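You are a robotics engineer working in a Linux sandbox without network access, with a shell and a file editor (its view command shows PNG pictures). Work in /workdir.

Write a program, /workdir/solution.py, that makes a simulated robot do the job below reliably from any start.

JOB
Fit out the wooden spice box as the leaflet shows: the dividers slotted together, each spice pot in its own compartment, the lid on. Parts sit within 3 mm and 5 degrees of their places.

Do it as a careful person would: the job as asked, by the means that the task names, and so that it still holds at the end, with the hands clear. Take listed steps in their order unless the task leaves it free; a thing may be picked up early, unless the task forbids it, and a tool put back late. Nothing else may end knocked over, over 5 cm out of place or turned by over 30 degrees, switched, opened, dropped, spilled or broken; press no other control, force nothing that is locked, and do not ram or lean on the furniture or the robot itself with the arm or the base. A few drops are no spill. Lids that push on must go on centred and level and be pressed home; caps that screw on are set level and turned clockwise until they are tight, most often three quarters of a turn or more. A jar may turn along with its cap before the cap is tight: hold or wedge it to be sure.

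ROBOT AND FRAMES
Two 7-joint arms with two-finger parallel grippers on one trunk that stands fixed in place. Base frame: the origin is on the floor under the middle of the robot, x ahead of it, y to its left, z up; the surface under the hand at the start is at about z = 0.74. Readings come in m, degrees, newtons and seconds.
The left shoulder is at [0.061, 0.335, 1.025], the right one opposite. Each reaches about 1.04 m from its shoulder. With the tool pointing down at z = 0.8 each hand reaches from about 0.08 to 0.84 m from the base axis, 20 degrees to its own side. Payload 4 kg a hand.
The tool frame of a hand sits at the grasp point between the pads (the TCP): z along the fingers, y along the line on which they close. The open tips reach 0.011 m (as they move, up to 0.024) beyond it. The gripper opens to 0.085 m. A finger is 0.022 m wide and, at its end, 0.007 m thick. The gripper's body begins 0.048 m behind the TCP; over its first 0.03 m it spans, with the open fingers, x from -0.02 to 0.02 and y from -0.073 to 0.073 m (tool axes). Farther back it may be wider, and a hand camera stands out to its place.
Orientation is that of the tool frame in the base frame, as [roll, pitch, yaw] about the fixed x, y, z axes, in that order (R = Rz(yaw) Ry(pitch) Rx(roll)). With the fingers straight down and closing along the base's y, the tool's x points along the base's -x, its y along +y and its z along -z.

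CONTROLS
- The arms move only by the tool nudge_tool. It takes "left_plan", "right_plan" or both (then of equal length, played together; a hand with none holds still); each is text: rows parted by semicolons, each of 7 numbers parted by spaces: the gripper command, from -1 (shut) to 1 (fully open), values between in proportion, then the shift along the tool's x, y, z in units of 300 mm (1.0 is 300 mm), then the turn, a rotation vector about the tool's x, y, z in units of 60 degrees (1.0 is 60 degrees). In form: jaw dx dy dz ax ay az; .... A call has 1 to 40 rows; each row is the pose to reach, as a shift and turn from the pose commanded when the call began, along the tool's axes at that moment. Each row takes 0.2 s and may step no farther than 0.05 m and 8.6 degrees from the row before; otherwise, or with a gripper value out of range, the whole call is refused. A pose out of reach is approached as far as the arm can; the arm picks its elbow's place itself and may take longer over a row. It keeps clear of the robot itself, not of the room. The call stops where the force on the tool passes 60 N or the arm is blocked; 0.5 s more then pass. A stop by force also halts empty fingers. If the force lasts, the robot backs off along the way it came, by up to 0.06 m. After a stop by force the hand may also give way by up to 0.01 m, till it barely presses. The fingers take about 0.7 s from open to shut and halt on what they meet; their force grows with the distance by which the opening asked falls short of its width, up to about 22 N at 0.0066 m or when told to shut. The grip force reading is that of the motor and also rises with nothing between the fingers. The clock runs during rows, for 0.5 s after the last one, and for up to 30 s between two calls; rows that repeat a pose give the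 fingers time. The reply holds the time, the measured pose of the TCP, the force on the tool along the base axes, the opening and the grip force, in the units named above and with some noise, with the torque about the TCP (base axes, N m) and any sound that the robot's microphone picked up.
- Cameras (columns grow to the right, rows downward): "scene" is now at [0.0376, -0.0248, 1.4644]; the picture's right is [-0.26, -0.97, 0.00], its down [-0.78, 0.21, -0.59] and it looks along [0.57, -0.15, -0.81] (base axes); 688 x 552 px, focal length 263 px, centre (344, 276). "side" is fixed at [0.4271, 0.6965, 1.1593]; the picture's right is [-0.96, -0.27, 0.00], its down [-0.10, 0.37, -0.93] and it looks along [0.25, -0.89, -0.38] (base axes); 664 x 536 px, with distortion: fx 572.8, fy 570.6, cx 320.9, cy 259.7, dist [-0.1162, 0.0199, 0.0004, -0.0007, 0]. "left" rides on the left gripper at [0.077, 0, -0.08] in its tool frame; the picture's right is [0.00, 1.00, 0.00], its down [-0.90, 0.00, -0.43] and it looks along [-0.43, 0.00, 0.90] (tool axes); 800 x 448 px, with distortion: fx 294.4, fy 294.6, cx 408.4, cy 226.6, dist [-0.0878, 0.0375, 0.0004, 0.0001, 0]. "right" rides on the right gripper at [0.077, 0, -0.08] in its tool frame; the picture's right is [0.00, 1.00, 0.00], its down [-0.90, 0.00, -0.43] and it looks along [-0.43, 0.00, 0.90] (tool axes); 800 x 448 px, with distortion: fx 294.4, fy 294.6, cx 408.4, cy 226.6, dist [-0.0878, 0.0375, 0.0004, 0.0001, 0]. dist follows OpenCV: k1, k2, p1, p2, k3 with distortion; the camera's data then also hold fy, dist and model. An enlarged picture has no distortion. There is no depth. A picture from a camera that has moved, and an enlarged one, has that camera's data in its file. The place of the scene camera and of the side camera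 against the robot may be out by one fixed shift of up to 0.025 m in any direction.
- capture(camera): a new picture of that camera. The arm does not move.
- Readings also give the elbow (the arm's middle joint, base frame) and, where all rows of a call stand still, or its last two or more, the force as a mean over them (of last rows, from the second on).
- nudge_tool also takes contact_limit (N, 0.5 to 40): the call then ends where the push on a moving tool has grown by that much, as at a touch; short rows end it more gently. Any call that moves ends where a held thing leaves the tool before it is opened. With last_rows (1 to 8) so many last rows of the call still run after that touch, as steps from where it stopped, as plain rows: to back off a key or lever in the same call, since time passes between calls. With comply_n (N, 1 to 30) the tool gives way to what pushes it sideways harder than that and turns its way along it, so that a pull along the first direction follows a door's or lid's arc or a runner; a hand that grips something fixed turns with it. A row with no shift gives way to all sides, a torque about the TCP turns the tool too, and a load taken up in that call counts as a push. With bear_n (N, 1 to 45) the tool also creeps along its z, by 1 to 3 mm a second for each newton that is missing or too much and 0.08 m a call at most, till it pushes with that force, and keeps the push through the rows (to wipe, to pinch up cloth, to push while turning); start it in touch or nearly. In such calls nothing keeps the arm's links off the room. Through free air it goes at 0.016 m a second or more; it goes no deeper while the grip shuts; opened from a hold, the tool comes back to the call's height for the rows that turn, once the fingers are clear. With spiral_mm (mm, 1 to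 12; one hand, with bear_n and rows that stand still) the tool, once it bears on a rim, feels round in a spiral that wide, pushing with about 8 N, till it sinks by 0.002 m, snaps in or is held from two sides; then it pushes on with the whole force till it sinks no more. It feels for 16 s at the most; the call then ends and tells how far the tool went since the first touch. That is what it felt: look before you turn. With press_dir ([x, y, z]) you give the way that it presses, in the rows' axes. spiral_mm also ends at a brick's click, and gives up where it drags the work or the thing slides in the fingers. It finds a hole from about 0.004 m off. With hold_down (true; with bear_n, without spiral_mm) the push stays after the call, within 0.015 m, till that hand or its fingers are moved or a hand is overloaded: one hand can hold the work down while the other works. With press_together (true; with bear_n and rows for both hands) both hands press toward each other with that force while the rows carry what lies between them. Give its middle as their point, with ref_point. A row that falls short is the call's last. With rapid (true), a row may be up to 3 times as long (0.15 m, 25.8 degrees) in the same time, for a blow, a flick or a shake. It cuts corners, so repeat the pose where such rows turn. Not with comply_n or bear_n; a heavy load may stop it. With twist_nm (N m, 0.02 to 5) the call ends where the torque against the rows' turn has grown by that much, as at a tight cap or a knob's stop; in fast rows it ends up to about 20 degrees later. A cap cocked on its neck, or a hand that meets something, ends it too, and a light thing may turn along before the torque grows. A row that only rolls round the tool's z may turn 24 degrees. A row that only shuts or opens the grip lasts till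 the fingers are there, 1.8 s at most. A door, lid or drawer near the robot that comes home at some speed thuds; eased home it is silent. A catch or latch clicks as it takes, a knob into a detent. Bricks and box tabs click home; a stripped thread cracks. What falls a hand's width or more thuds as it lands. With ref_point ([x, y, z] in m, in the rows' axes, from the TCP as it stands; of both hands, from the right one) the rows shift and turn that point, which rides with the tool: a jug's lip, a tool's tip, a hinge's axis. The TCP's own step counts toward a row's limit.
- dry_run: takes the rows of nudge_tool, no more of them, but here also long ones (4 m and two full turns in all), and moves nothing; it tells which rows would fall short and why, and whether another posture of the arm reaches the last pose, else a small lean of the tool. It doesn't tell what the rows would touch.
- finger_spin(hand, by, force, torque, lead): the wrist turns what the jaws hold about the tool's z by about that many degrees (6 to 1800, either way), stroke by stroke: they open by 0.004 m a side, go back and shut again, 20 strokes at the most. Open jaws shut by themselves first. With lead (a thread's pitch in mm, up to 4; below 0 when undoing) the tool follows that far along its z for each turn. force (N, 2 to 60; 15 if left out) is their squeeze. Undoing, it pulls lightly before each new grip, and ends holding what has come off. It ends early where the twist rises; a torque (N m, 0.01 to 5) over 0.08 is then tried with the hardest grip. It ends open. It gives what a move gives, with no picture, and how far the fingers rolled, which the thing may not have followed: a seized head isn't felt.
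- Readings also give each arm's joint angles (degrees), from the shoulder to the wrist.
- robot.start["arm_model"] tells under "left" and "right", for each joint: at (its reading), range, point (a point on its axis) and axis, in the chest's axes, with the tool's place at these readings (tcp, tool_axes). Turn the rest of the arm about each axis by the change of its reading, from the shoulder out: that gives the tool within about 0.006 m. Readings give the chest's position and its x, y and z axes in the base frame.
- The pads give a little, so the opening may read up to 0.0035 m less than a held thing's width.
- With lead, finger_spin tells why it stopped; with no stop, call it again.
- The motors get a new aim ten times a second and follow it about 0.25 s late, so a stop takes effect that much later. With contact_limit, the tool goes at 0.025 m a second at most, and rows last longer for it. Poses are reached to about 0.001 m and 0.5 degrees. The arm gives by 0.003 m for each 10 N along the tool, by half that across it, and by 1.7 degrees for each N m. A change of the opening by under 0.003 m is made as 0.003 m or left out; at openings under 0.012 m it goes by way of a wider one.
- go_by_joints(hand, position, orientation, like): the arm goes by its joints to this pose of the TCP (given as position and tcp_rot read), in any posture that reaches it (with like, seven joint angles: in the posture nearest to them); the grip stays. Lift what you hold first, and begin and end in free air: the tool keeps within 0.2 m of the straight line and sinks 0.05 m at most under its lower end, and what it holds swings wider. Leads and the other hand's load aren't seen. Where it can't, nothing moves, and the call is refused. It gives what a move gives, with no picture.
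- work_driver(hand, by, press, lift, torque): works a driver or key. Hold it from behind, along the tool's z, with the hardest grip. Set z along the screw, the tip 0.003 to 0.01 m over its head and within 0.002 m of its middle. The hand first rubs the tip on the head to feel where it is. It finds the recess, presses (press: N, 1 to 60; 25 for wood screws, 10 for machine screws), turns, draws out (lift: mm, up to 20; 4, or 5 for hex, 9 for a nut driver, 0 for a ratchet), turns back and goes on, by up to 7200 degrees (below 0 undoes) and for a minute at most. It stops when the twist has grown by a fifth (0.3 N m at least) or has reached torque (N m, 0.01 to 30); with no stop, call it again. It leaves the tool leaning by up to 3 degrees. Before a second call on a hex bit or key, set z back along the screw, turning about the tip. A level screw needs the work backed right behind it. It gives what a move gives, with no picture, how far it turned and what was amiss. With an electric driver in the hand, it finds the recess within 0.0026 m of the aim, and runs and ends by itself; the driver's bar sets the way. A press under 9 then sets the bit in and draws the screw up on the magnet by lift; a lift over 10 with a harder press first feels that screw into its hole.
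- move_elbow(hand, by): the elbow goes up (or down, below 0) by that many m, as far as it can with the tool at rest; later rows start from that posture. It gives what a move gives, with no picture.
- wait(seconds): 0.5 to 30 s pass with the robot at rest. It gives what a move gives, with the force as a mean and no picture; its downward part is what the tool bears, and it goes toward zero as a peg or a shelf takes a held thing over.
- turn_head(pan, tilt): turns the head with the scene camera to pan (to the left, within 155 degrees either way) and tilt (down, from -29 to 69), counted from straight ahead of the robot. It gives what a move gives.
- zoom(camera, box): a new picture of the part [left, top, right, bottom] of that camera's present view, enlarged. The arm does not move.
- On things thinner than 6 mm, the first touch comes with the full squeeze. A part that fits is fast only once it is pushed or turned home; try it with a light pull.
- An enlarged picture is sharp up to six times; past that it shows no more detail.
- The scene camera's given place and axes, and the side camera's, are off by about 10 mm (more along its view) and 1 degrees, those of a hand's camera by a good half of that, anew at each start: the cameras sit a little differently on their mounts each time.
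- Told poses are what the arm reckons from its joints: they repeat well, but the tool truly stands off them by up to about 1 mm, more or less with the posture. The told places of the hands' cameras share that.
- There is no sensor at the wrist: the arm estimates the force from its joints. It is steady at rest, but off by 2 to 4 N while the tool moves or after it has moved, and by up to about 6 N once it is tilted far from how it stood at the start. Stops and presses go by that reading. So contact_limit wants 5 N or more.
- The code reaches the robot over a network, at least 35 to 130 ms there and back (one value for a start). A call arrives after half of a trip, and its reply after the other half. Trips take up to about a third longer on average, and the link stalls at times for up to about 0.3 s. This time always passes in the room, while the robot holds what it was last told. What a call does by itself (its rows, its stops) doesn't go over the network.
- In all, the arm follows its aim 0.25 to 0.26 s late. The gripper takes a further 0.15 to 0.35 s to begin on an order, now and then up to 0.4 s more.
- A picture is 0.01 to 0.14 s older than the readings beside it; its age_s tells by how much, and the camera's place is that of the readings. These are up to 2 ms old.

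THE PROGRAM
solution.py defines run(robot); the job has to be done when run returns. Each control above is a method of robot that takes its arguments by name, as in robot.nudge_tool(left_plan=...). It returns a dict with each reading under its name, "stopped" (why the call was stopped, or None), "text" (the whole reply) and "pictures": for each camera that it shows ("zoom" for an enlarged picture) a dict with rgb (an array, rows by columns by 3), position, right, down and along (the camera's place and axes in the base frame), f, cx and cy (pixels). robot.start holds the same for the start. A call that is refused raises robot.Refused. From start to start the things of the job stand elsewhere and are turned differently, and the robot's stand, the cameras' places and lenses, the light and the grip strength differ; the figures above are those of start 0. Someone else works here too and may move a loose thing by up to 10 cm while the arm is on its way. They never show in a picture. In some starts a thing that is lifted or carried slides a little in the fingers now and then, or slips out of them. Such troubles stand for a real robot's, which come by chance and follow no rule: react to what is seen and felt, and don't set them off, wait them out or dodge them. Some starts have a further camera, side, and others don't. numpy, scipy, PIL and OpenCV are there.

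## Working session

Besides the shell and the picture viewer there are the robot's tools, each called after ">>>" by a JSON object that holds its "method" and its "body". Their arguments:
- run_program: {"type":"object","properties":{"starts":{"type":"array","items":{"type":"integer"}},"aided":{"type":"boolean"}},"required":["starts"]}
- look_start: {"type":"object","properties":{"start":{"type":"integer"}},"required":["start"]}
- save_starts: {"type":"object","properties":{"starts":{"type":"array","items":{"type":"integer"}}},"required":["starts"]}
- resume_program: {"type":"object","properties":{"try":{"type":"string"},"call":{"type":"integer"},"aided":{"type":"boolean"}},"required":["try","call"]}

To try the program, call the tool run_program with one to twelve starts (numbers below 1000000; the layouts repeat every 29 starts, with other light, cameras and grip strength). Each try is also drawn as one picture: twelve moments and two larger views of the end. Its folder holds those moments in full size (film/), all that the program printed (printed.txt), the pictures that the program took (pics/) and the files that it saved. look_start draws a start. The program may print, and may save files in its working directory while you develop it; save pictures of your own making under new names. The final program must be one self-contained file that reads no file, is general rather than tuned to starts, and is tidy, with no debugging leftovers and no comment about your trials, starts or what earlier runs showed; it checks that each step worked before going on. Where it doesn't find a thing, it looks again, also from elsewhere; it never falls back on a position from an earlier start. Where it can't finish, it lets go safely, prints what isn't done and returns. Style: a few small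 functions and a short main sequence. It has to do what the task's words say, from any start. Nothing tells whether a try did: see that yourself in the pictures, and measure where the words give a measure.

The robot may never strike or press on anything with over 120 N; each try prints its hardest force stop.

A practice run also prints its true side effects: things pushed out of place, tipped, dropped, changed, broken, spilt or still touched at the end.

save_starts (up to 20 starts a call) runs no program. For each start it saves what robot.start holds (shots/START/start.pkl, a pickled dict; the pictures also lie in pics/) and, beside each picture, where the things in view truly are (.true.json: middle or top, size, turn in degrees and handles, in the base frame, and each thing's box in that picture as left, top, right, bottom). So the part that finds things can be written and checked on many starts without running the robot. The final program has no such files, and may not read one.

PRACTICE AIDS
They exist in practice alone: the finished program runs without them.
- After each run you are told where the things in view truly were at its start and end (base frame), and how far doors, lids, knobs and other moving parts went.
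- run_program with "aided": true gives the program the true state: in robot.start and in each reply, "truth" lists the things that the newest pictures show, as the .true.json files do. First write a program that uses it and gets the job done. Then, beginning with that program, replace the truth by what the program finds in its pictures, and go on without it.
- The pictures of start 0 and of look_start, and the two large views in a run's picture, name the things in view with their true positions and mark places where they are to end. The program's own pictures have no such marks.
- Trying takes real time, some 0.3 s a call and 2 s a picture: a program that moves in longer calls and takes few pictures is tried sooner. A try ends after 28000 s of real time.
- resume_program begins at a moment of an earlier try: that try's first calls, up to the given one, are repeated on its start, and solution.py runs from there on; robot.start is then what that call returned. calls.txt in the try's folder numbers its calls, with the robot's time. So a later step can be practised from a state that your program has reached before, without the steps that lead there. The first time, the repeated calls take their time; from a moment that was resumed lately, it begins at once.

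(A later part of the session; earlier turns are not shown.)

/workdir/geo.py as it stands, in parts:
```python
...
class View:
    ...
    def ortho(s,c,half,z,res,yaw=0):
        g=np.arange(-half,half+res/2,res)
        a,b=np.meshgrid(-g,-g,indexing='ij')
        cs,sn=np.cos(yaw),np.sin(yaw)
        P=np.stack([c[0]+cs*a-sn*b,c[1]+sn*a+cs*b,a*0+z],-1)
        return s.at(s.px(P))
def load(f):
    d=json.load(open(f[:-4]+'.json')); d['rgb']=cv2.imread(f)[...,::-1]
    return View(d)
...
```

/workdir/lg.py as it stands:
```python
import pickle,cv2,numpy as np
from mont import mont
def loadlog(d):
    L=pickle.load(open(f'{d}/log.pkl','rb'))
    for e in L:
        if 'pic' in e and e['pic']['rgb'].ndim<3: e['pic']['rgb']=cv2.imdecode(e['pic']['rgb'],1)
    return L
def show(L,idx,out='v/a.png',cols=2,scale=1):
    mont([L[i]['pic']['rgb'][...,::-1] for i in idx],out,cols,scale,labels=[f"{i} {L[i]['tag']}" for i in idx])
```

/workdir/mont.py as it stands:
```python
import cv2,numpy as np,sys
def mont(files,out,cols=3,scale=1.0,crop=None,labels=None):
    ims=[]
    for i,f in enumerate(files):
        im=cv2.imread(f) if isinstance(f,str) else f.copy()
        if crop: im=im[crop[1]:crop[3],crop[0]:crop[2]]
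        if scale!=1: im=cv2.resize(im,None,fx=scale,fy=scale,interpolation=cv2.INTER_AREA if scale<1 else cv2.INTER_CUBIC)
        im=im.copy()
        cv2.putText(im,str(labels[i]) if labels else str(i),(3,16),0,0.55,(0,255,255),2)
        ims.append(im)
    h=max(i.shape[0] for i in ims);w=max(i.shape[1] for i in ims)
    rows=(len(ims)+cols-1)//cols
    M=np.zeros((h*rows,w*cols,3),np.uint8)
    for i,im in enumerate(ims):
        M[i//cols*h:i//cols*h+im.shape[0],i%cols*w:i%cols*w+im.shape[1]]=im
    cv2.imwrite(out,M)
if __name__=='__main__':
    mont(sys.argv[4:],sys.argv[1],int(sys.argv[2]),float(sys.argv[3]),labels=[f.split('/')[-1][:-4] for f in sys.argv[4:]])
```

View /workdir/runs/007_start9/film.png

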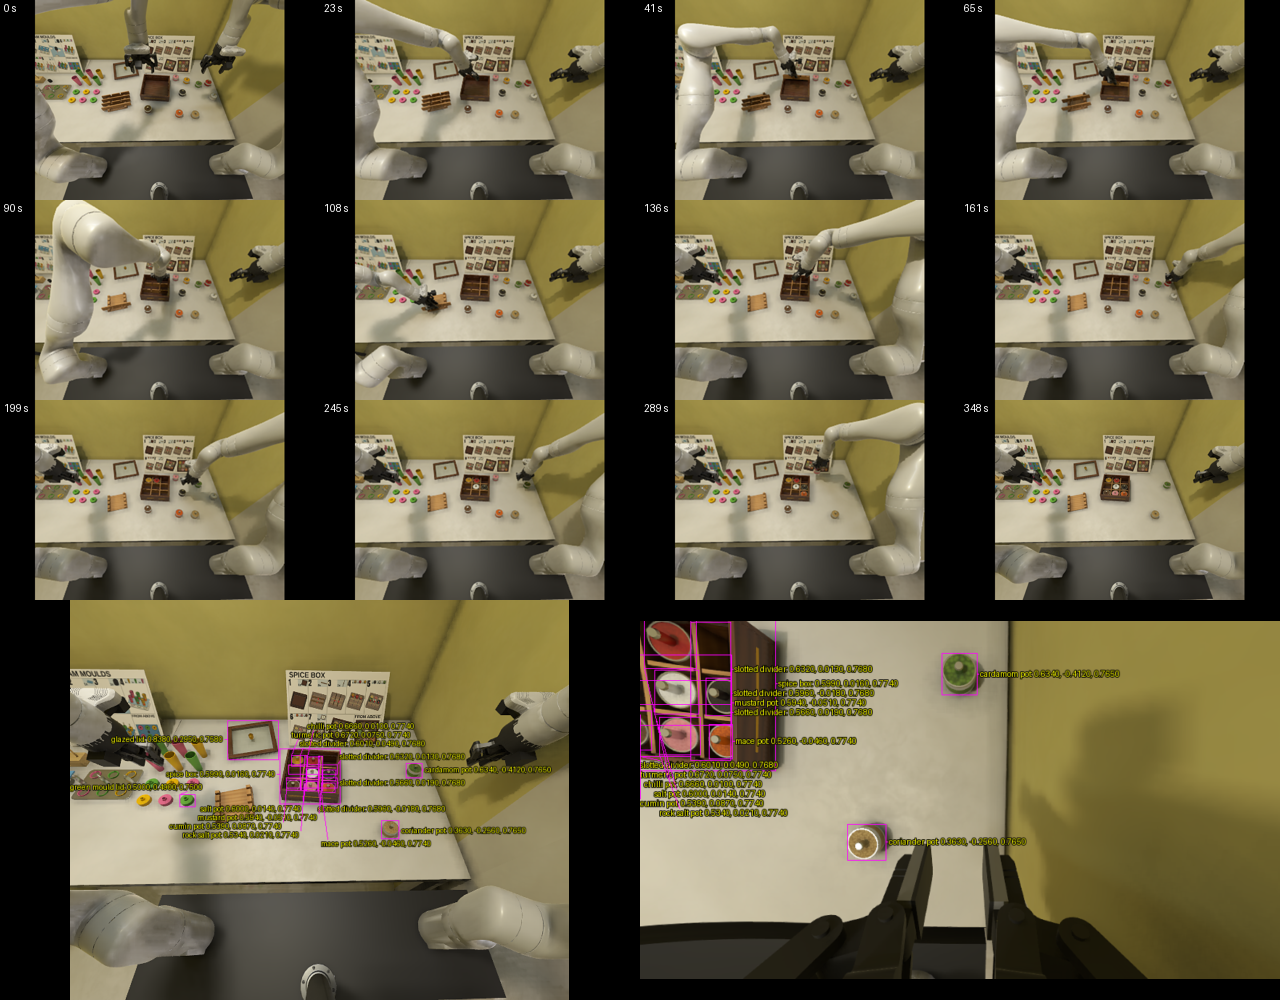

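```bash
cd /workdir && cat > an3.py <<'E'
import pickle,numpy as np,json,sys
from scipy.spatial.transform import Rotation as Rot
def swivel(r,s):
    sg=1 if s=='left' else -1
    S=np.array([.061,.335*sg,1.025]); R=Rot.from_euler('xyz',r[s+'_tcp_rot'],degrees=True).as_matrix()
    W=np.array(r[s+'_position'])-0.3095*R[:,2]; E=np.array(r[s+'_elbow'])
    a=(W-S)/np.linalg.norm(W-S); up=np.array([0,0,1.])-a*a[2]; up/=np.linalg.norm(up); left=np.cross(up,a)
    return np.degrees(np.arctan2((E-S)@left,(E-S)@up)),W,E,np.linalg.norm(W-S),R
if __name__=='__main__':
    for s in range(29):
        S=pickle.load(open(f'shots/{s}/start.pkl','rb'))
        T={t['name']:t for t in json.load(open(f'shots/{s}/pics/000_scene.true.json'))['things']}
        py=min(t['centre'][1] for n,t in T.items() if n.endswith('pot'))
        print(s,S['right_position'],S['right_elbow'],'sw %.0f'%swivel(S,'right')[0],S['left_position'],'sw %.0f'%swivel(S,'left')[0],'box',T['spice box']['centre'][:2],'potmin',py,'side' in S['pictures'])
    L=pickle.load(open('runs/007_start25/log.pkl','rb'))
    for i,e in enumerate(L[:150]):
        if e['tag']=='move' and e['n']>2:
            s=e['side'];sw,W,E,d,R=swivel(e['rep'],s)
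            print(i,s,e['n'],'sw %.0f'%sw,W.round(2),E.round(3),'d %.2f'%d,'h %.0f'%np.degrees(np.arctan2(R[0,1],-R[1,1])),np.round(e['rep'][s+'_joint angles']))
E
python3 an3.py
```

```text
0 [0.4368, -0.3224, 1.0736] [0.1941, -0.522, 1.375] sw -49 [0.4458, 0.1106, 1.0416] sw 15 box [0.702, -0.076] potmin -0.496 True
1 [0.5122, -0.319, 1.0355] [0.223, -0.2028, 1.3911] sw 32 [0.4998, 0.2132, 1.0134] sw 25 box [0.663, 0.039] potmin -0.438 True
2 [0.4697, -0.2743, 1.0066] [0.261, -0.5069, 1.3499] sw -50 [0.4576, 0.0458, 0.9995] sw 11 box [0.595, -0.077] potmin -0.518 True
3 [0.4923, -0.2302, 0.9949] [0.249, -0.4091, 1.393] sw -28 [0.4285, 0.1667, 1.075] sw 14 box [0.64, 0.02] potmin -0.41 True
4 [0.4731, -0.2685, 1.0085] [0.2429, -0.4761, 1.375] sw -41 [0.4502, 0.0925, 1.0981] sw 11 box [0.532, -0.001] potmin -0.439 True
5 [0.4683, -0.2757, 1.0293] [0.2002, -0.424, 1.41] sw -25 [0.4412, 0.1305, 1.0996] sw 11 box [0.637, 0.006] potmin -0.391 True
6 [0.4062, -0.216, 1.0899] [0.1361, -0.3719, 1.4369] sw -14 [0.4383, 0.1391, 1.0795] sw 12 box [0.59, -0.03] potmin -0.422 True
7 [0.4866, -0.2412, 1.0079] [0.243, -0.427, 1.391] sw -31 [0.5086, 0.1903, 1.0244] sw 22 box [0.593, 0.02] potmin -0.347 True
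8 [0.417, -0.1942, 1.0888] [0.1901, -0.4119, 1.4169] sw -29 [0.4503, 0.0933, 1.0934] sw 11 box [0.656, 0.022] potmin -0.333 True
9 [0.4657, -0.2797, 1.0624] [0.1789, -0.3979, 1.423] sw -19 [0.4533, 0.0782, 1.077] sw 10 box [0.599, 0.016] potmin -0.43 True
10 [0.5444, -0.3111, 0.9976] [0.27, -0.453, 1.3682] sw -33 [0.4386, 0.1376, 1.0684] sw 18 box [0.613, -0.019] potmin -0.463 True
11 [0.4773, -0.261, 0.9977] [0.2541, -0.4739, 1.3699] sw -41 [0.4498, 0.0938, 1.0516] sw 11 box [0.696, -0.028] potmin -0.404 True
12 [0.4877, -0.3467, 1.0756] [0.2089, -0.2009, 1.3969] sw 36 [0.5117, 0.1824, 1.0283] sw 22 box [0.519, -0.028] potmin -0.478 True
13 [0.5262, -0.3538, 1.0275] [0.2439, -0.2219, 1.3882] sw 31 [0.5243, 0.1433, 1.0164] sw 24 box [0.608, -0.033] potmin -0.476 True
14 [0.4881, -0.2397, 1.0731] [0.2261, -0.4129, 1.4029] sw -29 [0.5116, 0.1843, 1.0414] sw 20 box [0.662, 0.044] potmin -0.405 True
15 [0.5125, -0.316, 0.9949] [0.234, -0.1912, 1.3822] sw 33 [0.5182, 0.1644, 1.0001] sw 25 box [0.67, 0.023] potmin -0.414 True
16 [0.4807, -0.2539, 1.0645] [0.251, -0.4679, 1.3739] sw -45 [0.4456, 0.1141, 1.0626] sw 20 box [0.59, -0.03] potmin -0.475 True
17 [0.4457, -0.3094, 1.0805] [0.1439, -0.385, 1.433] sw -13 [0.449, 0.0973, 1.0522] sw 12 box [0.635, -0.021] potmin -0.418 True
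18 [0.4412, -0.3172, 1.0513] [0.186, -0.5001, 1.3888] sw -41 [0.4444, 0.1179, 1.0811] sw 12 box [0.532, -0.068] potmin -0.502 True
19 [0.3938, -0.2383, 1.1051] [0.191, -0.4779, 1.397] sw -43 [0.5215, 0.1526, 1.0226] sw 15 box [0.538, -0.07] potmin -0.493 True
20 [0.4523, -0.3011, 1.0768] [0.1669, -0.4289, 1.4199] sw -25 [0.5358, 0.0903, 0.9947] sw 20 box [0.589, -0.026] potmin -0.455 True
21 [0.4696, -0.2748, 1.0714] [0.2263, -0.4741, 1.3841] sw -42 [0.4458, 0.1144, 1.0809] sw 10 box [0.69, -0.03] potmin -0.45 True
22 [0.4725, -0.2682, 1.0345] [0.2069, -0.4239, 1.4083] sw -26 [0.4479, 0.1036, 1.0853] sw 12 box [0.678, 0.014] potmin -0.433 True
23 [0.5086, -0.4383, 1.0838] [0.2459, -0.2641, 1.3971] sw 31 [0.3748, 0.033, 1.0331] sw 4 box [0.565, -0.086] potmin -0.469 True
24 [0.51, -0.3675, 1.0172] [0.2429, -0.2132, 1.3849] sw 34 [0.4525, 0.0805, 1.0259] sw 13 box [0.593, -0.029] potmin -0.455 True
25 [0.4684, -0.2755, 1.0132] [0.193, -0.3928, 1.4188] sw -17 [0.4387, 0.1384, 1.0872] sw 12 box [0.64, 0.02] potmin -0.436 True
26 [0.423, -0.1802, 1.0931] [0.1679, -0.362, 1.43] sw -16 [0.4981, 0.2184, 1.036] sw 14 box [0.707, 0.035] potmin -0.372 True
27 [0.4851, -0.2454, 1.0343] [0.2281, -0.418, 1.401] sw -28 [0.5105, 0.185, 1.0124] sw 21 box [0.59, 0.02] potmin -0.426 True
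28 [0.5297, -0.3362, 0.9989] [0.25, -0.4641, 1.3758] sw -33 [0.5722, 0.0755, 1.0381] sw 21 box [0.607, -0.005] potmin -0.448 True
0 right 13 sw -10 [ 0.51 -0.36  1.36] [ 0.199 -0.384  1.418] d 0.56 h 86 [-19.  21. -22.  81.  -5.  78.  85.]
1 right 12 sw -2 [ 0.42 -0.3   1.38] [ 0.113 -0.339  1.442] d 0.51 h -0 [-4.  7. -9. 94.  4. 54. -8.]
3 right 5 sw -0 [ 0.31 -0.42  1.34] [ 0.03  -0.326  1.445] d 0.41 h -0 [-18.  -4.   2. 114.  -8.  52.  24.]
4 left 13 sw 2 [0.43 0.34 1.37] [0.119 0.346 1.441] d 0.50 h -87 [-10.   8. -10.  94.  -9.  77.  89.]
5 left 12 sw 0 [0.31 0.42 1.34] [0.033 0.326 1.445] d 0.41 h -0 [-20.  -4.   0. 113.  -9.  52.  24.]
6 left 9 sw 8 [0.47 0.15 1.38] [0.201 0.304 1.42 ] d 0.57 h -0 [ 13.  20. -16.  78.  19.  62. -33.]
8 left 5 sw 7 [0.48 0.02 1.23] [0.274 0.212 1.368] d 0.56 h -0 [ 30.  36. -11.  81.  29.  48. -54.]
10 left 7 sw 26 [0.53 0.13 1.2 ] [0.332 0.335 1.346] d 0.54 h -45 [  0.  41. -38.  86.  27.  37.   0.]
12 left 7 sw 53 [0.64 0.21 1.22] [0.407 0.413 1.248] d 0.63 h -90 [-12.  59. -63.  63.  25.  66.  56.]
14 left 7 sw 57 [0.63 0.43 1.18] [0.346 0.561 1.23 ] d 0.59 h -107 [-38.  62. -67.  71.  30.  78.  87.]
21 left 5 sw 58 [0.62 0.42 1.16] [0.35  0.566 1.218] d 0.59 h -107 [-38.  64. -67.  73.  32.  75.  86.]
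22 left 8 sw 52 [0.67 0.15 1.16] [0.44  0.36  1.203] d 0.65 h -90 [ -3.  66. -57.  54.  30.  66.  56.]
27 left 15 sw 53 [0.67 0.16 1.07] [0.457 0.366 1.159] d 0.64 h -90 [ -4.  72. -55.  58.  33.  57.  56.]
30 left 3 sw 52 [0.67 0.16 1.16] [0.439 0.361 1.205] d 0.65 h -90 [ -3.  65. -57.  54.  30.  66.  56.]
32 left 9 sw 57 [0.56 0.45 1.18] [0.293 0.596 1.253] d 0.54 h -107 [-47.  58. -71.  86.  30.  73.  86.]
39 left 5 sw 56 [0.56 0.44 1.16] [0.3   0.598 1.243] d 0.53 h -107 [-47.  60. -69.  88.  31.  69.  85.]
40 left 8 sw 48 [0.61 0.16 1.16] [0.413 0.387 1.247] d 0.59 h -90 [ -8.  59. -57.  73.  29.  55.  50.]
45 left 15 sw 48 [0.61 0.15 1.07] [0.438 0.385 1.202] d 0.58 h -90 [ -7.  66. -53.  77.  34.  46.  49.]
48 left 3 sw 48 [0.61 0.16 1.16] [0.412 0.387 1.248] d 0.59 h -90 [ -8.  59. -57.  73.  29.  55.  50.]
50 left 8 sw 57 [0.59 0.44 1.18] [0.318 0.581 1.243] d 0.56 h -107 [-43.  60. -69.  79.  30.  75.  86.]
57 left 5 sw 56 [0.59 0.43 1.16] [0.324 0.581 1.236] d 0.55 h -107 [-42.  61. -67.  81.  30.  71.  86.]
58 left 15 sw -0 [ 0.51 -0.01  1.16] [0.295 0.151 1.325] d 0.58 h -0 [ 38.  44.   2.  77.  21.  40. -51.]
63 left 15 sw -2 [ 0.51 -0.01  1.07] [0.317 0.122 1.285] d 0.57 h -0 [ 40.  52.   4.  81.  24.  29. -57.]
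66 left 3 sw 0 [ 0.5  -0.01  1.16] [0.294 0.153 1.327] d 0.58 h -0 [ 38.  44.   1.  78.  22.  40. -52.]
68 left 15 sw 55 [0.53 0.46 1.18] [0.264 0.608 1.267] d 0.51 h -107 [-52.  56. -71.  92.  29.  70.  86.]
75 left 5 sw 55 [0.53 0.45 1.16] [0.273 0.609 1.257] d 0.50 h -107 [-51.  57. -70.  94.  30.  67.  86.]
76 left 15 sw -1 [0.51 0.05 1.16] [0.289 0.183 1.346] d 0.54 h -0 [ 34.  40.   4.  86.  19.  34. -46.]
81 left 15 sw -4 [0.51 0.05 1.07] [0.317 0.149 1.305] d 0.53 h -0 [ 36.  48.   7.  90.  21.  22. -50.]
84 left 3 sw -2 [0.5  0.05 1.16] [0.287 0.183 1.347] d 0.54 h -0 [ 34.  40.   4.  86.  19.  34. -45.]
86 left 12 sw 1 [0.31 0.42 1.34] [0.031 0.33  1.445] d 0.41 h 0 [-11.  -4.   8. 113.  -7.  52.  23.]
87 right 13 sw -7 [0.48 0.02 1.23] [ 0.279 -0.186  1.354] d 0.59 h -0 [ 34.  39. -10.  75.  29.  51. -57.]
89 right 7 sw -25 [ 0.53 -0.09  1.2 ] [ 0.338 -0.306  1.34 ] d 0.55 h 45 [  6.  42. -36.  83.  28.  38.  -3.]
91 right 7 sw -56 [ 0.64 -0.19  1.2 ] [ 0.415 -0.412  1.235] d 0.62 h 90 [-12.  61. -65.  64.  25.  60.  55.]
93 right 9 sw -30 [0.66 0.02 1.17] [ 0.418 -0.178  1.185] d 0.71 h 30 [ 24.  68. -29.  29.  31.  59.  -8.]
96 right 3 sw -27 [0.67 0.02 1.08] [ 0.43  -0.175  1.151] d 0.70 h 31 [ 24.  73. -27.  34.  31.  50. -10.]
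99 right 5 sw -29 [0.67 0.02 1.16] [ 0.419 -0.173  1.178] d 0.72 h 31 [ 25.  69. -28.  27.  29.  60.  -7.]
100 right 5 sw -20 [ 0.57 -0.11  1.16] [ 0.362 -0.283  1.314] d 0.58 h 24 [ 10.  47. -26.  77.  33.  35. -23.]
103 right 3 sw -19 [ 0.57 -0.11  1.13] [ 0.371 -0.276  1.303] d 0.57 h 24 [ 11.  49. -23.  79.  34.  31. -24.]
104 right 11 sw -17 [ 0.57 -0.11  1.09] [ 0.384 -0.263  1.285] d 0.56 h 24 [ 13.  52. -20.  80.  35.  25. -26.]
108 right 10 sw -16 [ 0.6  -0.41  1.19] [ 0.323 -0.434  1.337] d 0.57 h -8 [-20.  42. -21.  80.  22.  41. -15.]
111 right 9 sw -12 [ 0.6  -0.42  1.09] [ 0.364 -0.429  1.299] d 0.55 h -9 [-17.  50. -14.  83.  22.  30. -17.]
114 right 5 sw -13 [ 0.6  -0.42  1.18] [ 0.329 -0.43   1.332] d 0.57 h -9 [-19.  43. -18.  79.  19.  41. -13.]
115 right 12 sw -22 [ 0.61 -0.03  1.18] [ 0.384 -0.232  1.274] d 0.64 h 29 [ 18.  54. -25.  58.  26.  52. -14.]
118 right 3 sw -21 [ 0.61 -0.03  1.15] [ 0.391 -0.228  1.264] d 0.64 h 29 [ 18.  56. -24.  60.  26.  48. -14.]
119 right 11 sw -20 [ 0.61 -0.03  1.1 ] [ 0.401 -0.222  1.246] d 0.63 h 29 [ 18.  59. -22.  62.  27.  43. -16.]
123 right 9 sw -9 [ 0.41 -0.3   1.18] [ 0.213 -0.368  1.415] d 0.39 h 6 [-12.  22. -21. 118.  20.  22. -18.]
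126 right 3 sw -4 [ 0.42 -0.3   1.09] [ 0.289 -0.334  1.378] d 0.37 h 5 [  0.  33.  -6. 122.  27.   5. -26.]
129 right 5 sw -9 [ 0.42 -0.3   1.18] [ 0.221 -0.365  1.412] d 0.39 h 5 [-10.  23. -19. 117.  21.  22. -19.]
130 right 11 sw -24 [0.61 0.03 1.18] [ 0.392 -0.188  1.241] d 0.68 h 33 [ 24.  60. -26.  46.  26.  58. -11.]
133 right 3 sw -23 [0.61 0.03 1.15] [ 0.397 -0.186  1.231] d 0.67 h 33 [ 24.  61. -25.  49.  27.  54. -12.]
134 right 11 sw -23 [0.61 0.03 1.1 ] [ 0.405 -0.182  1.214] d 0.66 h 33 [ 24.  64. -24.  51.  27.  49. -13.]
138 right 8 sw -12 [ 0.33 -0.07  1.18] [ 0.223 -0.266  1.407] d 0.41 h 44 [ 23.  25. -26. 114.  28.  25. -25.]
141 right 3 sw -7 [ 0.33 -0.07  1.09] [ 0.255 -0.195  1.372] d 0.39 h 44 [ 36.  34. -10. 119.  36.   9. -34.]
144 right 5 sw -13 [ 0.33 -0.07  1.18] [ 0.231 -0.263  1.404] d 0.41 h 44 [ 23.  26. -27. 114.  29.  25. -26.]
145 right 6 sw -18 [ 0.54 -0.1   1.18] [ 0.338 -0.276  1.336] d 0.56 h 27 [ 12.  43. -24.  82.  26.  40. -19.]
148 right 3 sw -17 [ 0.54 -0.09  1.15] [ 0.348 -0.269  1.326] d 0.55 h 27 [ 13.  45. -22.  84.  28.  36. -20.]
149 right 11 sw -15 [ 0.54 -0.09  1.1 ] [ 0.363 -0.256  1.307] d 0.54 h 27 [ 15.  48. -20.  86.  29.  30. -22.]
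```

```bash
cd /workdir && cat > kin.py <<'E'
import pickle,numpy as np,glob
from scipy.spatial.transform import Rotation as Rot
S=pickle.load(open('shots/0/start.pkl','rb'))
AM=S['arm_model']; CH=np.array([0,0,1.0247])
def fk(side,q):
    m=AM[side]; R=np.eye(3); t=np.zeros(3); P=[];A=[]
    for a,p,q0,qi in zip(m['axis'],m['point'],m['at'],q):
        a=np.array(a)/np.linalg.norm(a);p=np.array(p)
        P.append(R@p+t+CH);A.append(R@a)
        Ri=Rot.from_rotvec(a*np.radians(qi-q0)).as_matrix()
        t=R@(p-Ri@p)+t; R=R@Ri
    tcp=R@m['tcp']+t+CH; T=R@np.array(m['tool_axes']).T
    J=np.array([np.r_[np.cross(a,tcp-p),a] for a,p in zip(A,P)]).T
    return tcp,T,J,np.array(P)
if __name__=='__main__':
  for side in('left','right'):
    Q=[];N=[]
    for d in glob.glob('runs/007*'):
        L=pickle.load(open(d+'/log.pkl','rb'))
        for e in L[8:]:
            if e['tag']=='move' and e['side']==side and not e['rep']['stopped'] and 'leant' not in e['rep']['text']:
                q=np.array(e['rep'][side+'_joint angles']); tcp,T,J,P=fk(side,q)
                n=np.linalg.svd(J)[2][-1]; Q.append(np.radians(q));N.append(n)
    Q=np.array(Q);N=np.array(N)
    y=(N*Q).sum(1); q0,*_=np.linalg.lstsq(N,y,rcond=1e-3)
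    print(side,len(Q),np.degrees(q0).round(0),np.degrees(np.std(y-N@q0)))
    X=np.c_[N*Q,N][:,[0,1,2,4,5,6,7,8,9,11,12,13]]
    k=2; w=np.linalg.lstsq(np.delete(X,k,1),-X[:,k],rcond=1e-4)[0]; w=np.insert(w,k,1); print(w.round(2),np.degrees(np.std(X@w)))
E
python3 kin.py
python3 - <<'E'
from geo import *
from mont import mont
ims=[]
for s in range(29):
    v=load(f'shots/{s}/pics/000_scene.png')
    im=v.ortho([0.65,-0.3],0.42,0.74,0.0035)
    im=np.clip(im*1.2,0,255).astype(np.uint8)[...,::-1].copy()
    for y in(-0.4,-0.5,-0.6): im[::3,int((-0.3+0.42-y)/0.0035)]=(0,0,255)
    ims.append(im)
mont(ims,'v/a.png',8,0.9)
E
```

```text
left 400 [  -3.  -62.   -3. 1781.   62.  363.   62.] 10.18798086436371
[-0.48 -1.11  1.   -1.29 -1.24 -0.25 -0.89 -1.4   0.58  0.5   4.12  0.59] 2.3000829158590657
right 638 [-66. -25.  61.  -1.  57. 362.  48.] 9.619822098913035
[-0.15  0.35  1.   -0.25 -0.9   0.02 -0.06 -2.42  0.08  0.06  0.98  0.  ] 1.9747855598869937
```

View /workdir/v/a.png

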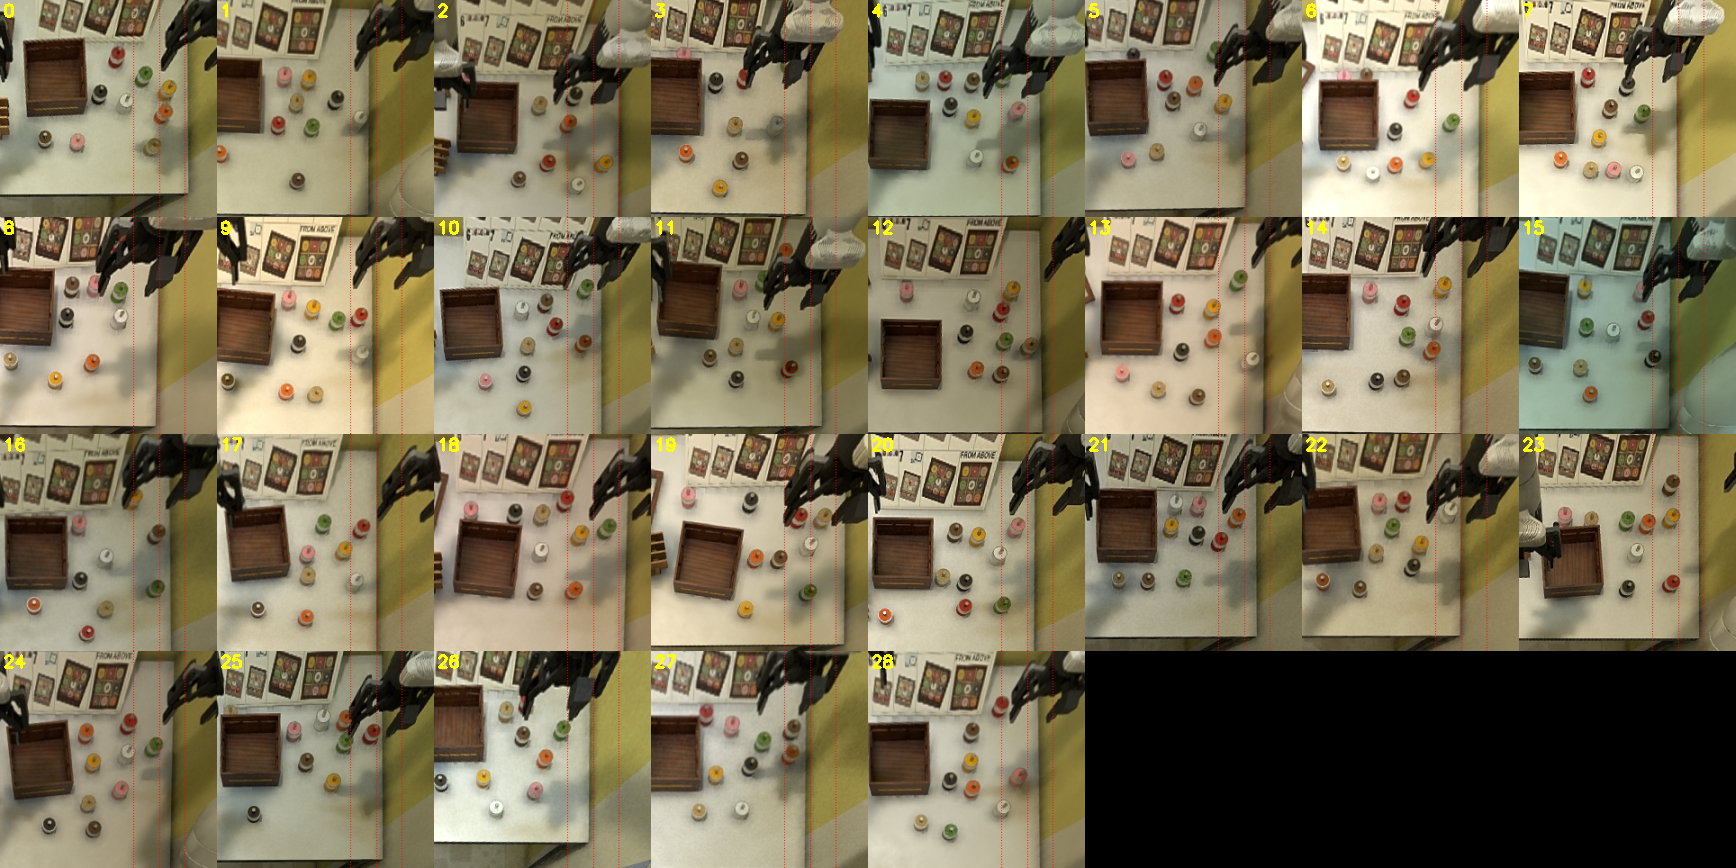

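```bash
cd /workdir && python3 -c "
from lg import *
L=loadlog('runs/007_start15')
ix=lambda t,k=0:[i for i,e in enumerate(L) if e['tag']==t][k]
show(L,[ix('survey'),ix('survey',1),ix('div_over'),ix('div_near',2),ix('div_low'),ix('div_low',2),ix('pot_over',4),ix('pot_hover',4)])
show(L,[ix('lid_over'),ix('lid_near'),ix('lid_hover'),ix('lid_low'),ix('lid_done'),ix('div_in',3)],'v/b.png')
"
```

```text
(no output)
```

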